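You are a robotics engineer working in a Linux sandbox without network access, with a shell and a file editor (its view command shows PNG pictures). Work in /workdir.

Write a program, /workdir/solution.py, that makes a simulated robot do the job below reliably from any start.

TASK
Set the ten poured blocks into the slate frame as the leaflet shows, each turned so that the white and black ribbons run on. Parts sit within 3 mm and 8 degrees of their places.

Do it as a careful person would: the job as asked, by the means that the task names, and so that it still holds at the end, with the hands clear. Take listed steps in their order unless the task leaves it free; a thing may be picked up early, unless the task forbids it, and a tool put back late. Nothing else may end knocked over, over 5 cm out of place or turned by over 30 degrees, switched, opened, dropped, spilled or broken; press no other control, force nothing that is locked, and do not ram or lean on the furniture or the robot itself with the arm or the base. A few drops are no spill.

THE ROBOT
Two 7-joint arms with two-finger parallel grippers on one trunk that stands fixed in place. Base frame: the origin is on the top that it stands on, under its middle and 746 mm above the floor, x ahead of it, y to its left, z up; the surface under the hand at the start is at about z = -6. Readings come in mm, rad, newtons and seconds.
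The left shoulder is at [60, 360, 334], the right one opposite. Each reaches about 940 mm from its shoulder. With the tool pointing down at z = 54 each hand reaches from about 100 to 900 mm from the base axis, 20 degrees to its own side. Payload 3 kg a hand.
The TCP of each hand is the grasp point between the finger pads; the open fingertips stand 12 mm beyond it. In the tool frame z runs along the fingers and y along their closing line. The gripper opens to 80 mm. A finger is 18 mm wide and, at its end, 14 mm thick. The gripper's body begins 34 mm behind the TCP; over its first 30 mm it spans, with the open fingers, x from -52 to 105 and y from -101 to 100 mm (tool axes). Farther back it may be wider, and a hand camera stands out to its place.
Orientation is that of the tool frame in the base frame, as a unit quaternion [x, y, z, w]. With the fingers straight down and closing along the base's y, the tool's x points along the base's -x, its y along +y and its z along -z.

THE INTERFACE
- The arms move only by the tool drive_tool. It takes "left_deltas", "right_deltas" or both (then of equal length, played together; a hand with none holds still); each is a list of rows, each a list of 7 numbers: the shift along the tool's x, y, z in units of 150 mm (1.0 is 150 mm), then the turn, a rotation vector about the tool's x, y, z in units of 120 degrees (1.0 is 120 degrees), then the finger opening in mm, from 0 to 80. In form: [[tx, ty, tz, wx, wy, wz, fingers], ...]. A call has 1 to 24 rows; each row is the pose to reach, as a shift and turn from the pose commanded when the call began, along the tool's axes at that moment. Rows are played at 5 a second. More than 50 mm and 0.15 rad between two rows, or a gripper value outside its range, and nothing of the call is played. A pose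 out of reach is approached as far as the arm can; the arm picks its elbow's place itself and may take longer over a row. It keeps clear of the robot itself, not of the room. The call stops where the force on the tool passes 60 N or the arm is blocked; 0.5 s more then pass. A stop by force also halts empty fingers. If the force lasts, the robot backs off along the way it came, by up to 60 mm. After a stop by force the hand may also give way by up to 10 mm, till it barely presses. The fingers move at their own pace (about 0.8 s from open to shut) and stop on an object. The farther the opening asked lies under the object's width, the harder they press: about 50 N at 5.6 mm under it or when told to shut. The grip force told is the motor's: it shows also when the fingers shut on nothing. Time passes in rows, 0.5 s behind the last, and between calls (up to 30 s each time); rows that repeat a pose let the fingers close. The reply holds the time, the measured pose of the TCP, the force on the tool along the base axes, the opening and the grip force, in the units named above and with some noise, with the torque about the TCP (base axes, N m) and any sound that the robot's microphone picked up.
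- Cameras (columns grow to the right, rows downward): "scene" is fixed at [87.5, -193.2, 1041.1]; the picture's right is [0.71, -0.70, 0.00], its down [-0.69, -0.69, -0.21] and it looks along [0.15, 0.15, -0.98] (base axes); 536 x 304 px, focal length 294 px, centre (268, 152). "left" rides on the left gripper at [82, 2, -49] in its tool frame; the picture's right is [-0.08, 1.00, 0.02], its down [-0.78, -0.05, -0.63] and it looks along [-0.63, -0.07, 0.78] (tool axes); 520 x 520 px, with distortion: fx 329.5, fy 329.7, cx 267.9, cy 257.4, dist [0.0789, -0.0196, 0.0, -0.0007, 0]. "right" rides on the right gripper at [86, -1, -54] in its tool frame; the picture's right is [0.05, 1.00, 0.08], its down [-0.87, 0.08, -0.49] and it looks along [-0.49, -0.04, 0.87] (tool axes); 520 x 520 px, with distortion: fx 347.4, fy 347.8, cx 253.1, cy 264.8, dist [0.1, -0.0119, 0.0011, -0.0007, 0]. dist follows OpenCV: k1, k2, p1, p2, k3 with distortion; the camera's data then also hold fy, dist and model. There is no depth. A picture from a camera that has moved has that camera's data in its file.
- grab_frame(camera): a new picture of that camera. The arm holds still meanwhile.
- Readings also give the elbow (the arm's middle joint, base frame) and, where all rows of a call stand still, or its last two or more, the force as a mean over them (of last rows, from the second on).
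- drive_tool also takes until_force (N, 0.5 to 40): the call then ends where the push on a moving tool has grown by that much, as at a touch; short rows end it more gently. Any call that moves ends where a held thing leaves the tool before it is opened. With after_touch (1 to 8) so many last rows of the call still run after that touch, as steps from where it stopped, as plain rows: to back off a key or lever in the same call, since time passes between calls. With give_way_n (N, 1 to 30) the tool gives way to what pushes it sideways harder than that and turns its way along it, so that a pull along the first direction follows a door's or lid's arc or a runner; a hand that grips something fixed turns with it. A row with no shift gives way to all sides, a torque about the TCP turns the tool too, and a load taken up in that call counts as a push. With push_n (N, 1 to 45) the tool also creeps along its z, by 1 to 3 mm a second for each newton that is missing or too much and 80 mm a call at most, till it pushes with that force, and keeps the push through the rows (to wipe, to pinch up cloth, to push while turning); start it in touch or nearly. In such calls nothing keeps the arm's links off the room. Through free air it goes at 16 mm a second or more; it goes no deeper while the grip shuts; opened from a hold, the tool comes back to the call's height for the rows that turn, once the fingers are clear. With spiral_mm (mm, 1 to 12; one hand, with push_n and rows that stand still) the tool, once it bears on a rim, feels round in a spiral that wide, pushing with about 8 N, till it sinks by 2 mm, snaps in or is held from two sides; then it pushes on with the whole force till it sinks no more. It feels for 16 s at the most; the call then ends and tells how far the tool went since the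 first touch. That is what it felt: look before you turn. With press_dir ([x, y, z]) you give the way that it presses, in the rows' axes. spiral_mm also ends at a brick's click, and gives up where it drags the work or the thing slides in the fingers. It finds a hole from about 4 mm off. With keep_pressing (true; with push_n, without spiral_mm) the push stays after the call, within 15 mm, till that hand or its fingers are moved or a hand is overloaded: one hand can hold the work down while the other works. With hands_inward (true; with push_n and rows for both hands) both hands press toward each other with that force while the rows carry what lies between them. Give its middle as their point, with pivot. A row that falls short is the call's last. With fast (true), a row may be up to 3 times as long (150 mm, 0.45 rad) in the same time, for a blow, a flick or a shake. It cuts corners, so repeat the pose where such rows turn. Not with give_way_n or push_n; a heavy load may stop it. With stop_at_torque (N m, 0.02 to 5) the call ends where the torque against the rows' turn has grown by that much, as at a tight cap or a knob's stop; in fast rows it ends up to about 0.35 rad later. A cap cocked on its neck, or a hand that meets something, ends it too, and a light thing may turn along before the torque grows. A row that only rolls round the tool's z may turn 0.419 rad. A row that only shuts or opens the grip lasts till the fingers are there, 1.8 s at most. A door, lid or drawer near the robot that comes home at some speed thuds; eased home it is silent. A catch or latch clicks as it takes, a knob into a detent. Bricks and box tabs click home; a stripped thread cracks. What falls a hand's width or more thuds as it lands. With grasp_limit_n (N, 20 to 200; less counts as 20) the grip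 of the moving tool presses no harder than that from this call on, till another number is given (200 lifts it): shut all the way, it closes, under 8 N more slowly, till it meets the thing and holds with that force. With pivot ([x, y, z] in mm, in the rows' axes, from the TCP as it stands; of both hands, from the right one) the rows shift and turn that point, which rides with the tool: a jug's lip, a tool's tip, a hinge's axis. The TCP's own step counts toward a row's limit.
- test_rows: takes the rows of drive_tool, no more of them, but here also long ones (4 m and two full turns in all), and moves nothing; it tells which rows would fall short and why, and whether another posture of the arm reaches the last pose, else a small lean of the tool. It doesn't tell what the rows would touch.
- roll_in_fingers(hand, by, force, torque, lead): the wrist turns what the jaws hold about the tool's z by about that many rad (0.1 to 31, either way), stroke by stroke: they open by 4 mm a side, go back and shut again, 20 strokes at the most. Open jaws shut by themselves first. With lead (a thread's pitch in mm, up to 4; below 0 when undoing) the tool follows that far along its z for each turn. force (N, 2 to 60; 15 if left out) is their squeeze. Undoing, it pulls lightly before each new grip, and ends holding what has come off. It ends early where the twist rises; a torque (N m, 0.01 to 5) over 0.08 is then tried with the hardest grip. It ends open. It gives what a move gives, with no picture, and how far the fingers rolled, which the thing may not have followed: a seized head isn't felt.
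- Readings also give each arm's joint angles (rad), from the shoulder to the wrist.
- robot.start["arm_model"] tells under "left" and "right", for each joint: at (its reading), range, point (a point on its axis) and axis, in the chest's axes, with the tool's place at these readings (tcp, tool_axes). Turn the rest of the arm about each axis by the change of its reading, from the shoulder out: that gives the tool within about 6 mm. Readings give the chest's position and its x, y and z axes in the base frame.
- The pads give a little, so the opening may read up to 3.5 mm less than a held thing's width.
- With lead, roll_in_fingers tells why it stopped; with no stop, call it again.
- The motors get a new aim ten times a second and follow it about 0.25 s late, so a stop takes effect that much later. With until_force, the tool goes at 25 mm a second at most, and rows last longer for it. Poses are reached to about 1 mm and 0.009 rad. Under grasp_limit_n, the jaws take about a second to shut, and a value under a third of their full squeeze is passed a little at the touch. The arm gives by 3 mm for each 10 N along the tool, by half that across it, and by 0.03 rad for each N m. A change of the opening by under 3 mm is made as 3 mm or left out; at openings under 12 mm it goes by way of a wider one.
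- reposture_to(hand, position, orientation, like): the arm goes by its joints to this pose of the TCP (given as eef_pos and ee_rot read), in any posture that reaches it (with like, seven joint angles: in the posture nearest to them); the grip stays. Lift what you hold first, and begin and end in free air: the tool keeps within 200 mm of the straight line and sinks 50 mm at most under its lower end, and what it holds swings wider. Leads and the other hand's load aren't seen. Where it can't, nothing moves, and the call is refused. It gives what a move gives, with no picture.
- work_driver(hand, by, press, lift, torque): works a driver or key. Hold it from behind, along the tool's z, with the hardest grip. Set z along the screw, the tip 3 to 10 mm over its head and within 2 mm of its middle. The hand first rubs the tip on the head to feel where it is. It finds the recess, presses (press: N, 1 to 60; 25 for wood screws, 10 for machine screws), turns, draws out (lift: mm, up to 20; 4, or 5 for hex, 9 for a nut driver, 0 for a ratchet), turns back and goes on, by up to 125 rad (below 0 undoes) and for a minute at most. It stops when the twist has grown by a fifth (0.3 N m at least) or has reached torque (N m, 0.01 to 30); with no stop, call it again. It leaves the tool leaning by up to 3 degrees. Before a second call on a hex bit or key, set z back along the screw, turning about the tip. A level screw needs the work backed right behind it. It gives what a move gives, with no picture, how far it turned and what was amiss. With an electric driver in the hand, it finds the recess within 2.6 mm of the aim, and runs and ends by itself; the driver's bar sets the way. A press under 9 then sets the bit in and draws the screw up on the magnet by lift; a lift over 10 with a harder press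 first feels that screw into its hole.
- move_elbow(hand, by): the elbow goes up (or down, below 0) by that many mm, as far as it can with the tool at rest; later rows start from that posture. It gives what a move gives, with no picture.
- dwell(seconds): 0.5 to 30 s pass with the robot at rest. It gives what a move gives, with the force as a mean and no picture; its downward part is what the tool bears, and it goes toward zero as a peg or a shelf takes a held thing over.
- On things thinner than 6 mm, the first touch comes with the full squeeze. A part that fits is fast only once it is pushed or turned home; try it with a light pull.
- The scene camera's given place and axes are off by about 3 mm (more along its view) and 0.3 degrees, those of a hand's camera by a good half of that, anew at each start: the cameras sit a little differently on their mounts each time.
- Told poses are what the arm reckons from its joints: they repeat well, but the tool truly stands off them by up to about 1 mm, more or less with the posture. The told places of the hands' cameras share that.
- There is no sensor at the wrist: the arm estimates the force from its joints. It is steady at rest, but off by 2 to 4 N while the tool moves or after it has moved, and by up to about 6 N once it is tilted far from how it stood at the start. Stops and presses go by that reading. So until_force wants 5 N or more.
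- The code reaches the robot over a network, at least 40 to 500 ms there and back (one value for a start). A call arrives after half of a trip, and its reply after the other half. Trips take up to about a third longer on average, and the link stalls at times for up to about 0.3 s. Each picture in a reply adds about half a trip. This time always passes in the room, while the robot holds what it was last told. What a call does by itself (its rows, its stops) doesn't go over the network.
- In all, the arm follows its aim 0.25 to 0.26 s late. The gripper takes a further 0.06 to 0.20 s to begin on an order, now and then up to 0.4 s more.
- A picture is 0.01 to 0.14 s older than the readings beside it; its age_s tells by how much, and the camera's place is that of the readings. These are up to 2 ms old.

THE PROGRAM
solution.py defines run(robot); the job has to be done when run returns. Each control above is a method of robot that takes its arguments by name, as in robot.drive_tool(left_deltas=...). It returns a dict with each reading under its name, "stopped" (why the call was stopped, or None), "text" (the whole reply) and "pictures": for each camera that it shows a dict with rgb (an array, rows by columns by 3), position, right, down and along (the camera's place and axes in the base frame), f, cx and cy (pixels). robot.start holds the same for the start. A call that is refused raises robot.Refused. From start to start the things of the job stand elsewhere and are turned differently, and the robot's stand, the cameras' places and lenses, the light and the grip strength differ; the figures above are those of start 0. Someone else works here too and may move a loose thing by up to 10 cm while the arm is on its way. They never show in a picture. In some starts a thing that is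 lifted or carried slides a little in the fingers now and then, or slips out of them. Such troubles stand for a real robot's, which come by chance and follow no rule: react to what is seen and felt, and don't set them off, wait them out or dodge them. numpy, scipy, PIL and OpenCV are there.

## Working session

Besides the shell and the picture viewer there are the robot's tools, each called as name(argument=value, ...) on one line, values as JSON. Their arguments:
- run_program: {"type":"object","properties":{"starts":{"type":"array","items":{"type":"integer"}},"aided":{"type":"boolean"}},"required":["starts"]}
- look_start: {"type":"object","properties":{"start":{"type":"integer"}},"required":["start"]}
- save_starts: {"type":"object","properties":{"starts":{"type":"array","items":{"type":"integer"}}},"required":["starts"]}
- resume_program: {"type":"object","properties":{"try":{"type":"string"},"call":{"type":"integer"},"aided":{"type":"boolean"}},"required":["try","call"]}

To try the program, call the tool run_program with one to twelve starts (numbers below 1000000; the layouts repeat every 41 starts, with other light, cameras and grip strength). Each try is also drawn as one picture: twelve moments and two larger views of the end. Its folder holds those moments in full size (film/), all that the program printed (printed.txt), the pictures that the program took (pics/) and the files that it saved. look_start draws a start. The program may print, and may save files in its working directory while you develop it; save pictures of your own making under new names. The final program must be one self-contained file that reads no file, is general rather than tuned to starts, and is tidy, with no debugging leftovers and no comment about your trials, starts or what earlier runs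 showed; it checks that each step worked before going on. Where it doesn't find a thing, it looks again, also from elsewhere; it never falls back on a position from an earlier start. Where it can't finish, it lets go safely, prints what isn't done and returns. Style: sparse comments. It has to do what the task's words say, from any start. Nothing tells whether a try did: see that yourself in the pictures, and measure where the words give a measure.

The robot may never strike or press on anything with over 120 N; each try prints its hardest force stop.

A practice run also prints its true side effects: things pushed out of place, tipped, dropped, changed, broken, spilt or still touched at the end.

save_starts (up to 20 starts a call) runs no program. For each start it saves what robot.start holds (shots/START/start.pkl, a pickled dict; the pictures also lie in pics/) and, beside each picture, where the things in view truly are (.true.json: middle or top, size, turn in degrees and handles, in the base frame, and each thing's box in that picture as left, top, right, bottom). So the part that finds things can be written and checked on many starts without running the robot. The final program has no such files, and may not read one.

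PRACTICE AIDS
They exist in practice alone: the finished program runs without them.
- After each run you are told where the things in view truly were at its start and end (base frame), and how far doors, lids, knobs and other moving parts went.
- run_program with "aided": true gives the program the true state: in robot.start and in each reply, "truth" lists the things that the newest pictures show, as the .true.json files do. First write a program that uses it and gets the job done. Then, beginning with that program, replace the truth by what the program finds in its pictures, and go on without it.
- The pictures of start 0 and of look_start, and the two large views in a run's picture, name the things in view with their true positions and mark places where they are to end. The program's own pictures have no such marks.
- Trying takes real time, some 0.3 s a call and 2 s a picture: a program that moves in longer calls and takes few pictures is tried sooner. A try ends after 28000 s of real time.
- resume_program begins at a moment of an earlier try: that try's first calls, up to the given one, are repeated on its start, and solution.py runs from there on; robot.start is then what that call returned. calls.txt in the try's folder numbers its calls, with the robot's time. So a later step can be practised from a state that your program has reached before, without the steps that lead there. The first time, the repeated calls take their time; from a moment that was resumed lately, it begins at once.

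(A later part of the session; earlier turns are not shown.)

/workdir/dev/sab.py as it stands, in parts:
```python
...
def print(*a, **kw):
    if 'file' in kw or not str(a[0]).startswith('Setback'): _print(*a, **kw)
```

run_program(starts=[410,412,414,416,418,420,422,424,426,428,444,449], aided=false)

```text
start 410: the program ran to its end; ended at 374 s after 265 calls; force stops 0; side effects: none; picture: runs/044_start410/film.png
truly, at the start (base frame, mm): slate frame middle [359.0, 7.0, 2.0], turned -96.0 degrees; low purple block middle [353.0, 318.0, 2.0], turned -106.0 degrees; tall purple block middle [86.0, -169.0, 9.0], turned 106.0 degrees; tall blue block middle [495.0, 5.0, 9.0], turned -135.0 degrees; low blue block middle [237.0, -7.0, 2.0], turned 143.0 degrees; low green block middle [241.0, 128.0, 2.0], turned 9.0 degrees; tall green block middle [449.0, 333.0, 9.0], turned -112.0 degrees; tall yellow block middle [174.0, -270.0, 9.0], turned -21.0 degrees; low yellow block middle [413.0, -225.0, 2.0], turned -139.0 degrees; low red block middle [145.0, -51.0, 2.0], turned -16.0 degrees; tall red block middle [175.0, 262.0, 9.0], turned 53.0 degrees; leaflet middle [640.0, -27.0, 132.0], turned -95.0 degrees
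truly, at the end (base frame, mm): slate frame middle [357.0, 8.0, 2.0], turned -96.0 degrees; low purple block middle [399.0, 105.0, 12.0], turned -96.0 degrees; tall purple block middle [349.0, 110.0, 19.0], turned -95.0 degrees; tall blue block middle [394.0, 55.0, 19.0], turned -96.0 degrees; low blue block middle [344.0, 60.0, 12.0], turned -95.0 degrees; low green block middle [389.0, 5.0, 12.0], turned -96.0 degrees; tall green block middle [339.0, 10.0, 19.0], turned -96.0 degrees; tall yellow block middle [384.0, -46.0, 19.0], turned -96.0 degrees; low yellow block middle [334.0, -41.0, 12.0], turned -96.0 degrees; low red block middle [380.0, -96.0, 12.0], turned -96.0 degrees; tall red block middle [329.0, -91.0, 19.0], turned -96.0 degrees
All ten blocks sit in the frame as the leaflet shows.

start 412: the program ran to its end; ended at 562 s after 287 calls; force stops 0; side effects: none; picture: runs/044_start412/film.png
truly, at the start (base frame, mm): slate frame middle [364.0, -5.0, 7.0], turned -96.0 degrees; low purple block middle [384.0, -255.0, 7.0], turned 90.0 degrees; tall purple block middle [199.0, -94.0, 15.0], turned 80.0 degrees; tall blue block middle [450.0, 247.0, 15.0], turned 19.0 degrees; low blue block middle [226.0, 150.0, 7.0], turned -131.0 degrees; low green block middle [349.0, 263.0, 7.0], turned 116.0 degrees; tall green block middle [134.0, 7.0, 15.0], turned 18.0 degrees; tall yellow block middle [220.0, 34.0, 15.0], turned -28.0 degrees; low yellow block middle [212.0, 251.0, 7.0], turned 89.0 degrees; low red block middle [479.0, -120.0, 7.0], turned -113.0 degrees; tall red block middle [281.0, -231.0, 15.0], turned -77.0 degrees; leaflet middle [641.0, -3.0, 135.0], turned -93.0 degrees
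truly, at the end (base frame, mm): slate frame middle [365.0, -6.0, 7.0], turned -96.0 degrees; low purple block middle [413.0, 107.0, 19.0], turned -96.0 degrees; tall purple block middle [356.0, 112.0, 27.0], turned -96.0 degrees; tall blue block middle [407.0, 49.0, 27.0], turned -95.0 degrees; low blue block middle [349.0, 54.0, 19.0], turned -96.0 degrees; low green block middle [401.0, -9.0, 19.0], turned -95.0 degrees; tall green block middle [344.0, -4.0, 27.0], turned -96.0 degrees; tall yellow block middle [396.0, -67.0, 27.0], turned -96.0 degrees; low yellow block middle [338.0, -61.0, 19.0], turned -95.0 degrees; low red block middle [390.0, -126.0, 19.0], turned -96.0 degrees; tall red block middle [332.0, -119.0, 27.0], turned -96.0 degrees
All ten blocks sit in the frame as the leaflet shows.

start 414: the program ran to its end; ended at 502 s after 272 calls; force stops 0; side effects: none; picture: runs/044_start414/film.png
truly, at the start (base frame, mm): slate frame middle [281.0, 92.0, 8.0], turned -98.0 degrees; low purple block middle [105.0, 1.0, 8.0], turned -9.0 degrees; tall purple block middle [151.0, 116.0, 15.0], turned 62.0 degrees; tall blue block middle [453.0, 188.0, 15.0], turned 139.0 degrees; low blue block middle [332.0, 373.0, 8.0], turned -20.0 degrees; low green block middle [474.0, -17.0, 8.0], turned -80.0 degrees; tall green block middle [400.0, 97.0, 15.0], turned 62.0 degrees; tall yellow block middle [559.0, 393.0, 15.0], turned -28.0 degrees; low yellow block middle [311.0, 278.0, 8.0], turned 69.0 degrees; low red block middle [123.0, -80.0, 8.0], turned 57.0 degrees; tall red block middle [406.0, 533.0, 15.0], turned -146.0 degrees; leaflet middle [651.0, 104.0, 139.0], turned -97.0 degrees
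truly, at the end (base frame, mm): slate frame middle [281.0, 91.0, 8.0], turned -98.0 degrees; low purple block middle [327.0, 186.0, 18.0], turned -98.0 degrees; tall purple block middle [277.0, 193.0, 25.0], turned -99.0 degrees; tall blue block middle [320.0, 137.0, 25.0], turned -99.0 degrees; low blue block middle [270.0, 143.0, 18.0], turned -98.0 degrees; low green block middle [313.0, 87.0, 18.0], turned -98.0 degrees; tall green block middle [262.0, 94.0, 25.0], turned -99.0 degrees; tall yellow block middle [305.0, 37.0, 25.0], turned -99.0 degrees; low yellow block middle [255.0, 44.0, 18.0], turned -98.0 degrees; low red block middle [298.0, -14.0, 18.0], turned -98.0 degrees; tall red block middle [248.0, -6.0, 25.0], turned -99.0 degrees
All ten blocks sit in the frame as the leaflet shows.

start 416: the program ran to its end; ended at 475 s after 324 calls; force stops 0; side effects: none; picture: runs/044_start416/film.png
truly, at the start (base frame, mm): slate frame middle [350.0, 167.0, 8.0], turned -128.0 degrees; low purple block middle [304.0, 494.0, 7.0], turned -14.0 degrees; tall purple block middle [150.0, 229.0, 15.0], turned 100.0 degrees; tall blue block middle [235.0, 324.0, 15.0], turned 84.0 degrees; low blue block middle [105.0, -32.0, 7.0], turned -170.0 degrees; low green block middle [578.0, 390.0, 7.0], turned -100.0 degrees; tall green block middle [261.0, -17.0, 15.0], turned 5.0 degrees; tall yellow block middle [658.0, 332.0, 15.0], turned 158.0 degrees; low yellow block middle [555.0, 212.0, 7.0], turned 16.0 degrees; low red block middle [268.0, -151.0, 7.0], turned 32.0 degrees; tall red block middle [0.0, 150.0, 15.0], turned 152.0 degrees; leaflet middle [594.0, 1.0, 136.0], turned -127.0 degrees
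truly, at the end (base frame, mm): slate frame middle [350.0, 167.0, 8.0], turned -127.0 degrees; low purple block middle [446.0, 234.0, 19.0], turned -127.0 degrees; tall purple block middle [402.0, 269.0, 27.0], turned -127.0 degrees; tall blue block middle [412.0, 190.0, 27.0], turned -127.0 degrees; low blue block middle [367.0, 224.0, 19.0], turned -128.0 degrees; low green block middle [378.0, 145.0, 19.0], turned -127.0 degrees; tall green block middle [334.0, 179.0, 27.0], turned -128.0 degrees; tall yellow block middle [345.0, 101.0, 27.0], turned -127.0 degrees; low yellow block middle [300.0, 136.0, 19.0], turned -128.0 degrees; low red block middle [310.0, 57.0, 19.0], turned -128.0 degrees; tall red block middle [266.0, 92.0, 27.0], turned -127.0 degrees
Setback: the right hand fell short: out of reach
All ten blocks sit in the frame as the leaflet shows.

start 418: the program ran to its end; ended at 455 s after 280 calls; force stops 0; side effects: none; picture: runs/044_start418/film.png
truly, at the start (base frame, mm): slate frame middle [345.0, 241.0, 2.0], turned -42.0 degrees; low purple block middle [133.0, 160.0, 2.0], turned -125.0 degrees; tall purple block middle [574.0, 518.0, 9.0], turned -16.0 degrees; tall blue block middle [254.0, -33.0, 9.0], turned 25.0 degrees; low blue block middle [234.0, 96.0, 2.0], turned -69.0 degrees; low green block middle [361.0, 507.0, 2.0], turned 70.0 degrees; tall green block middle [356.0, 53.0, 9.0], turned 122.0 degrees; tall yellow block middle [518.0, 311.0, 9.0], turned 61.0 degrees; low yellow block middle [539.0, 436.0, 2.0], turned -27.0 degrees; low red block middle [412.0, 334.0, 2.0], turned -53.0 degrees; tall red block middle [95.0, 77.0, 9.0], turned -41.0 degrees; leaflet middle [613.0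, 121.0, 129.0], turned -132.0 degrees
truly, at the end (base frame, mm): slate frame middle [344.0, 241.0, 2.0], turned -42.0 degrees; low purple block middle [289.0, 336.0, 13.0], turned -42.0 degrees; tall purple block middle [255.0, 297.0, 20.0], turned -42.0 degrees; tall blue block middle [328.0, 301.0, 20.0], turned -42.0 degrees; low blue block middle [293.0, 262.0, 13.0], turned -42.0 degrees; low green block middle [366.0, 265.0, 13.0], turned -42.0 degrees; tall green block middle [331.0, 227.0, 20.0], turned -42.0 degrees; tall yellow block middle [404.0, 230.0, 20.0], turned -43.0 degrees; low yellow block middle [370.0, 192.0, 13.0], turned -42.0 degrees; low red block middle [443.0, 195.0, 13.0], turned -42.0 degrees; tall red block middle [408.0, 157.0, 20.0], turned -42.0 degrees
All ten blocks sit in the frame as the leaflet shows.

start 420: the program ran to its end; ended at 484 s after 293 calls; force stops 0; side effects: none; picture: runs/044_start420/film.png
truly, at the start (base frame, mm): slate frame middle [339.0, 66.0, 5.0], turned -87.0 degrees; low purple block middle [444.0, -146.0, 4.0], turned 101.0 degrees; tall purple block middle [448.0, 301.0, 12.0], turned 90.0 degrees; tall blue block middle [311.0, 455.0, 12.0], turned -99.0 degrees; low blue block middle [468.0, 140.0, 4.0], turned 48.0 degrees; low green block middle [135.0, 255.0, 4.0], turned 168.0 degrees; tall green block middle [202.0, -25.0, 12.0], turned -31.0 degrees; tall yellow block middle [190.0, 86.0, 12.0], turned 127.0 degrees; low yellow block middle [234.0, -292.0, 4.0], turned 72.0 degrees; low red block middle [353.0, 334.0, 4.0], turned 16.0 degrees; tall red block middle [228.0, -161.0, 12.0], turned 1.0 degrees; leaflet middle [624.0, 79.0, 134.0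], turned -87.0 degrees
truly, at the end (base frame, mm): slate frame middle [339.0, 66.0, 5.0], turned -87.0 degrees; low purple block middle [371.0, 184.0, 16.0], turned -88.0 degrees; tall purple block middle [313.0, 182.0, 24.0], turned -88.0 degrees; tall blue block middle [373.0, 126.0, 24.0], turned -87.0 degrees; low blue block middle [315.0, 124.0, 16.0], turned -87.0 degrees; low green block middle [377.0, 67.0, 16.0], turned -87.0 degrees; tall green block middle [317.0, 66.0, 24.0], turned -87.0 degrees; tall yellow block middle [378.0, 10.0, 24.0], turned -87.0 degrees; low yellow block middle [320.0, 7.0, 16.0], turned -87.0 degrees; low red block middle [381.0, -49.0, 16.0], turned -88.0 degrees; tall red block middle [323.0, -52.0, 24.0], turned -87.0 degrees
All ten blocks sit in the frame as the leaflet shows.

start 422: the program ran to its end; ended at 386 s after 266 calls; force stops 0; side effects: none; picture: runs/044_start422/film.png
truly, at the start (base frame, mm): slate frame middle [426.0, 23.0, 9.0], turned -86.0 degrees; low purple block middle [389.0, 291.0, 8.0], turned -154.0 degrees; tall purple block middle [177.0, 58.0, 16.0], turned 106.0 degrees; tall blue block middle [599.0, 326.0, 16.0], turned 14.0 degrees; low blue block middle [527.0, -238.0, 8.0], turned -165.0 degrees; low green block middle [290.0, 71.0, 8.0], turned 23.0 degrees; tall green block middle [191.0, -128.0, 16.0], turned 89.0 degrees; tall yellow block middle [233.0, 206.0, 16.0], turned -175.0 degrees; low yellow block middle [255.0, -358.0, 8.0], turned 125.0 degrees; low red block middle [258.0, 294.0, 8.0], turned -16.0 degrees; tall red block middle [382.0, -266.0, 16.0], turned 42.0 degrees; leaflet middle [683.0, 39.0, 121.0], turned -93.0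 degrees
truly, at the end (base frame, mm): slate frame middle [426.0, 23.0, 9.0], turned -86.0 degrees; low purple block middle [453.0, 142.0, 20.0], turned -86.0 degrees; tall purple block middle [396.0, 137.0, 28.0], turned -85.0 degrees; tall blue block middle [458.0, 83.0, 28.0], turned -86.0 degrees; low blue block middle [400.0, 80.0, 20.0], turned -86.0 degrees; low green block middle [463.0, 26.0, 20.0], turned -86.0 degrees; tall green block middle [404.0, 21.0, 28.0], turned -86.0 degrees; tall yellow block middle [466.0, -32.0, 28.0], turned -86.0 degrees; low yellow block middle [409.0, -37.0, 20.0], turned -87.0 degrees; low red block middle [471.0, -90.0, 20.0], turned -86.0 degrees; tall red block middle [413.0, -95.0, 28.0], turned -85.0 degrees
All ten blocks sit in the frame as the leaflet shows.

start 424: the program ran to its end; ended at 344 s after 243 calls; force stops 0; side effects: none; picture: runs/044_start424/film.png
truly, at the start (base frame, mm): slate frame middle [331.0, 251.0, 3.0], turned -24.0 degrees; low purple block middle [488.0, 312.0, 2.0], turned -179.0 degrees; tall blue block middle [490.0, 97.0, 10.0], turned 51.0 degrees; low blue block middle [588.0, 169.0, 2.0], turned 74.0 degrees; low green block middle [513.0, 536.0, 2.0], turned 62.0 degrees; tall green block middle [603.0, 355.0, 10.0], turned 6.0 degrees; tall yellow block middle [686.0, 451.0, 10.0], turned -33.0 degrees; low yellow block middle [49.0, 133.0, 2.0], turned -143.0 degrees; low red block middle [363.0, -45.0, 2.0], turned -66.0 degrees; tall red block middle [293.0, 85.0, 10.0], turned 35.0 degrees; leaflet middle [642.0, -28.0, 133.0], turned -138.0 degrees
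truly, at the end (base frame, mm): slate frame middle [332.0, 251.0, 3.0], turned -24.0 degrees; low purple block middle [252.0, 321.0, 13.0], turned -24.0 degrees; tall purple block middle [231.0, 275.0, 20.0], turned -24.0 degrees; tall blue block middle [298.0, 300.0, 20.0], turned -23.0 degrees; low blue block middle [277.0, 254.0, 13.0], turned -24.0 degrees; low green block middle [345.0, 280.0, 13.0], turned -23.0 degrees; tall green block middle [324.0, 233.0, 20.0], turned -24.0 degrees; tall yellow block middle [391.0, 259.0, 20.0], turned -24.0 degrees; low yellow block middle [371.0, 213.0, 13.0], turned -24.0 degrees; low red block middle [438.0, 240.0, 13.0], turned -24.0 degrees; tall red block middle [418.0, 192.0, 20.0], turned -23.0 degrees
All ten blocks sit in the frame as the leaflet shows.

start 426: the program ran to its end; ended at 470 s after 253 calls; force stops 0; side effects: none; picture: runs/044_start426/film.png
truly, at the start (base frame, mm): slate frame middle [369.0, 228.0, 2.0], turned -90.0 degrees; low purple block middle [358.0, 459.0, 1.0], turned 126.0 degrees; tall purple block middle [533.0, 22.0, 8.0], turned -87.0 degrees; tall blue block middle [489.0, 121.0, 8.0], turned 93.0 degrees; low blue block middle [243.0, 341.0, 1.0], turned -8.0 degrees; low green block middle [220.0, -139.0, 1.0], turned 134.0 degrees; tall green block middle [233.0, 519.0, 8.0], turned 164.0 degrees; tall yellow block middle [489.0, 295.0, 8.0], turned -167.0 degrees; low yellow block middle [392.0, -91.0, 1.0], turned 61.0 degrees; low red block middle [399.0, 616.0, 1.0], turned -84.0 degrees; tall red block middle [223.0, 252.0, 8.0], turned -69.0 degrees; leaflet middle [654.0, 301.0, 128.0], turned -89.0 degrees
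truly, at the end (base frame, mm): slate frame middle [369.0, 228.0, 2.0], turned -90.0 degrees; low purple block middle [401.0, 330.0, 12.0], turned -89.0 degrees; tall purple block middle [349.0, 330.0, 19.0], turned -90.0 degrees; tall blue block middle [401.0, 279.0, 19.0], turned -90.0 degrees; low blue block middle [350.0, 279.0, 12.0], turned -90.0 degrees; low green block middle [401.0, 227.0, 12.0], turned -90.0 degrees; tall green block middle [350.0, 227.0, 19.0], turned -90.0 degrees; tall yellow block middle [402.0, 176.0, 19.0], turned -90.0 degrees; low yellow block middle [350.0, 176.0, 12.0], turned -90.0 degrees; low red block middle [402.0, 125.0, 12.0], turned -90.0 degrees; tall red block middle [349.0, 125.0, 19.0], turned -90.0 degrees
All ten blocks sit in the frame as the leaflet shows.

start 428: the program ran to its end; ended at 406 s after 259 calls; force stops 0; side effects: none; picture: runs/044_start428/film.png
truly, at the start (base frame, mm): slate frame middle [317.0, 138.0, 1.0], turned -84.0 degrees; low purple block middle [171.0, 218.0, 1.0], turned -47.0 degrees; tall purple block middle [390.0, -157.0, 8.0], turned 5.0 degrees; tall blue block middle [403.0, 335.0, 8.0], turned 67.0 degrees; low blue block middle [482.0, -37.0, 1.0], turned 122.0 degrees; low green block middle [313.0, 536.0, 1.0], turned -137.0 degrees; tall green block middle [506.0, -160.0, 8.0], turned 151.0 degrees; tall yellow block middle [457.0, 156.0, 8.0], turned 54.0 degrees; low yellow block middle [137.0, 13.0, 1.0], turned -20.0 degrees; low red block middle [285.0, -112.0, 1.0], turned 82.0 degrees; tall red block middle [117.0, 144.0, 8.0], turned -81.0 degrees; leaflet middle [633.0, 114.0, 121.0], turned -82.0 degrees
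truly, at the end (base frame, mm): slate frame middle [317.0, 138.0, 1.0], turned -84.0 degrees; low purple block middle [339.0, 253.0, 12.0], turned -83.0 degrees; tall purple block middle [285.0, 246.0, 20.0], turned -84.0 degrees; tall blue block middle [346.0, 198.0, 20.0], turned -84.0 degrees; low blue block middle [291.0, 191.0, 12.0], turned -83.0 degrees; low green block middle [352.0, 142.0, 12.0], turned -83.0 degrees; tall green block middle [297.0, 135.0, 20.0], turned -84.0 degrees; tall yellow block middle [358.0, 87.0, 20.0], turned -83.0 degrees; low yellow block middle [302.0, 80.0, 12.0], turned -84.0 degrees; low red block middle [364.0, 31.0, 12.0], turned -84.0 degrees; tall red block middle [309.0, 25.0, 20.0], turned -84.0 degrees
All ten blocks sit in the frame as the leaflet shows.

start 444: the program ran to its end; ended at 548 s after 291 calls; force stops 0; side effects: none; picture: runs/044_start444/film.png
truly, at the start (base frame, mm): slate frame middle [278.0, 330.0, 5.0], turned -178.0 degrees; low purple block middle [481.0, 110.0, 4.0], turned 54.0 degrees; tall purple block middle [419.0, 497.0, 12.0], turned 157.0 degrees; tall blue block middle [454.0, 600.0, 12.0], turned -175.0 degrees; low blue block middle [255.0, 472.0, 4.0], turned 24.0 degrees; low green block middle [263.0, 590.0, 4.0], turned 113.0 degrees; tall green block middle [168.0, -115.0, 12.0], turned 11.0 degrees; tall yellow block middle [104.0, 102.0, 12.0], turned -84.0 degrees; low yellow block middle [400.0, 61.0, 4.0], turned 177.0 degrees; tall red block middle [365.0, 183.0, 12.0], turned -136.0 degrees; leaflet middle [632.0, 343.0, 118.0], turned -88.0 degrees
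truly, at the end (base frame, mm): slate frame middle [316.0, 326.0, 5.0], turned -178.0 degrees; low purple block middle [425.0, 297.0, 15.0], turned -178.0 degrees; tall purple block middle [422.0, 350.0, 23.0], turned -178.0 degrees; tall blue block middle [371.0, 295.0, 23.0], turned -177.0 degrees; low blue block middle [369.0, 348.0, 15.0], turned -178.0 degrees; low green block middle [318.0, 291.0, 15.0], turned -178.0 degrees; tall green block middle [315.0, 345.0, 23.0], turned -177.0 degrees; tall yellow block middle [263.0, 290.0, 23.0], turned -177.0 degrees; low yellow block middle [262.0, 343.0, 15.0], turned -178.0 degrees; low red block middle [210.0, 287.0, 15.0], turned -177.0 degrees; tall red block middle [208.0, 341.0, 23.0], turned -177.0 degrees
Setback: the left hand fell short: out of reach
All ten blocks sit in the frame as the leaflet shows.

start 449: the program ran to its end; ended at 398 s after 262 calls; force stops 0; side effects: none; picture: runs/044_start449/film.png
truly, at the start (base frame, mm): slate frame middle [412.0, 34.0, 6.0], turned -46.0 degrees; low purple block middle [482.0, 184.0, 6.0], turned -87.0 degrees; tall purple block middle [433.0, -234.0, 13.0], turned -76.0 degrees; tall blue block middle [236.0, -389.0, 13.0], turned 114.0 degrees; low blue block middle [453.0, -399.0, 6.0], turned -17.0 degrees; low green block middle [366.0, 271.0, 6.0], turned -94.0 degrees; tall green block middle [384.0, 355.0, 13.0], turned 3.0 degrees; tall yellow block middle [335.0, -269.0, 13.0], turned 4.0 degrees; low yellow block middle [96.0, -88.0, 6.0], turned 168.0 degrees; low red block middle [181.0, 103.0, 6.0], turned 85.0 degrees; tall red block middle [186.0, 257.0, 13.0], turned -94.0 degrees; leaflet middle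 [677.0, 0.0, 119.0], turned -95.0 degrees
truly, at the end (base frame, mm): slate frame middle [412.0, 35.0, 6.0], turned -46.0 degrees; low purple block middle [358.0, 141.0, 17.0], turned -46.0 degrees; tall purple block middle [318.0, 101.0, 25.0], turned -46.0 degrees; tall blue block middle [397.0, 100.0, 25.0], turned -45.0 degrees; low blue block middle [358.0, 61.0, 17.0], turned -46.0 degrees; low green block middle [437.0, 59.0, 17.0], turned -45.0 degrees; tall green block middle [397.0, 21.0, 25.0], turned -45.0 degrees; tall yellow block middle [477.0, 19.0, 25.0], turned -45.0 degrees; low yellow block middle [436.0, -21.0, 17.0], turned -46.0 degrees; low red block middle [516.0, -21.0, 17.0], turned -46.0 degrees; tall red block middle [476.0, -61.0, 25.0], turned -46.0 degrees
All ten blocks sit in the frame as the leaflet shows.
```

```bash
cd /workdir; cat > dev/measure.py <<'E'
import sys,numpy as np
P=np.array([[1.172*(c-2),y] for c in range(5) for y in (.734,-.438)]); low=np.isin(range(10),(0,3,4,7,8))
for l in sys.stdin:
    n,*r=l.split(';'); a=np.array([x.split() for x in r],float); f,b=a[0],a[1:]
    t=np.radians(f[3]); q=(b[:,:2]-f[:2])@np.array([[np.cos(t),-np.sin(t)],[np.sin(t),np.cos(t)]])
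    u=(q*P).sum()/(P*P).sum(); z=f[2]+u*(.234-.203+np.where(low,.391,.719)/2)
    print(n,'width %.1f  worst xy %.1f mm  z %.1f mm  turn %.0f deg'%(u,np.linalg.norm(q-u*P,axis=1).max(),abs(b[:,2]-z).max(),abs((b[:,3]-f[3]+180)%360-180).max()))
E
python dev/measure.py <<'E'
410;357 8 2 -96;399 105 12 -96;349 110 19 -95;394 55 19 -96;344 60 12 -95;389 5 12 -96;339 10 19 -96;384 -46 19 -96;334 -41 12 -96;380 -96 12 -96;329 -91 19 -96
412;365 -6 7 -96;413 107 19 -96;356 112 27 -96;407 49 27 -95;349 54 19 -96;401 -9 19 -95;344 -4 27 -96;396 -67 27 -96;338 -61 19 -95;390 -126 19 -96;332 -119 27 -96
414;281 91 8 -98;327 186 18 -98;277 193 25 -99;320 137 25 -99;270 143 18 -98;313 87 18 -98;262 94 25 -99;305 37 25 -99;255 44 18 -98;298 -14 18 -98;248 -6 25 -99
416;350 167 8 -127;446 234 19 -127;402 269 27 -127;412 190 27 -127;367 224 19 -128;378 145 19 -127;334 179 27 -128;345 101 27 -127;300 136 19 -128;310 57 19 -128;266 92 27 -127
418;344 241 2 -42;289 336 13 -42;255 297 20 -42;328 301 20 -42;293 262 13 -42;366 265 13 -42;331 227 20 -42;404 230 20 -43;370 192 13 -42;443 195 13 -42;408 157 20 -42
420;339 66 5 -87;371 184 16 -88;313 182 24 -88;373 126 24 -87;315 124 16 -87;377 67 16 -87;317 66 24 -87;378 10 24 -87;320 7 16 -87;381 -49 16 -88;323 -52 24 -87
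422;426 23 9 -86;453 142 20 -86;396 137 28 -85;458 83 28 -86;400 80 20 -86;463 26 20 -86;404 21 28 -86;466 -32 28 -86;409 -37 20 -87;471 -90 20 -86;413 -95 28 -85
424;332 251 3 -24;252 321 13 -24;231 275 20 -24;298 300 20 -23;277 254 13 -24;345 280 13 -23;324 233 20 -24;391 259 20 -24;371 213 13 -24;438 240 13 -24;418 192 20 -23
426;369 228 2 -90;401 330 12 -89;349 330 19 -90;401 279 19 -90;350 279 12 -90;401 227 12 -90;350 227 19 -90;402 176 19 -90;350 176 12 -90;402 125 12 -90;349 125 19 -90
428;317 138 1 -84;339 253 12 -83;285 246 20 -84;346 198 20 -84;291 191 12 -83;352 142 12 -83;297 135 20 -84;358 87 20 -83;302 80 12 -84;364 31 12 -84;309 25 20 -84
444;316 326 5 -178;425 297 15 -178;422 350 23 -178;371 295 23 -177;369 348 15 -178;318 291 15 -178;315 345 23 -177;263 290 23 -177;262 343 15 -178;210 287 15 -177;208 341 23 -177
449;412 35 6 -46;358 141 17 -46;318 101 25 -46;397 100 25 -45;358 61 17 -46;437 59 17 -45;397 21 25 -45;477 19 25 -45;436 -21 17 -46;516 -21 17 -46;476 -61 25 -46
E
python - <<'E'
import glob,cv2,numpy as np
ims=[cv2.imread([p for p in sorted(glob.glob(f'/workdir/runs/044_start{s}/pics/*.png')) if 'scene' not in p][-1]) for s in (410,412,420,424,428,449)]
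print([sorted(glob.glob(f'/workdir/runs/044_start{s}/pics/*.png'))[-1] for s in (410,412)])
cv2.imwrite('/workdir/view/ends.png',np.vstack([np.hstack([i[::-1,::-1] for i in ims[:3]]),np.hstack([i[::-1,::-1] for i in ims[3:]])]))
E
```

```text
410 width 43.1  worst xy 2.1 mm  z 0.2 mm  turn 1 deg
412 width 49.7  worst xy 1.1 mm  z 0.8 mm  turn 1 deg
414 width 43.0  worst xy 0.9 mm  z 0.3 mm  turn 1 deg
416 width 47.6  worst xy 1.6 mm  z 0.4 mm  turn 1 deg
418 width 44.4  worst xy 1.6 mm  z 0.9 mm  turn 1 deg
420 width 49.9  worst xy 2.0 mm  z 0.5 mm  turn 1 deg
422 width 49.6  worst xy 1.3 mm  z 0.4 mm  turn 1 deg
424 width 43.5  worst xy 1.3 mm  z 0.2 mm  turn 1 deg
426 width 43.8  worst xy 1.1 mm  z 0.1 mm  turn 1 deg
428 width 47.5  worst xy 1.2 mm  z 0.4 mm  turn 1 deg
444 width 45.8  worst xy 1.6 mm  z 0.4 mm  turn 1 deg
449 width 48.2  worst xy 1.2 mm  z 0.2 mm  turn 1 deg
['/workdir/runs/044_start410/pics/300_right.png', '/workdir/runs/044_start412/pics/331_left.png']
```

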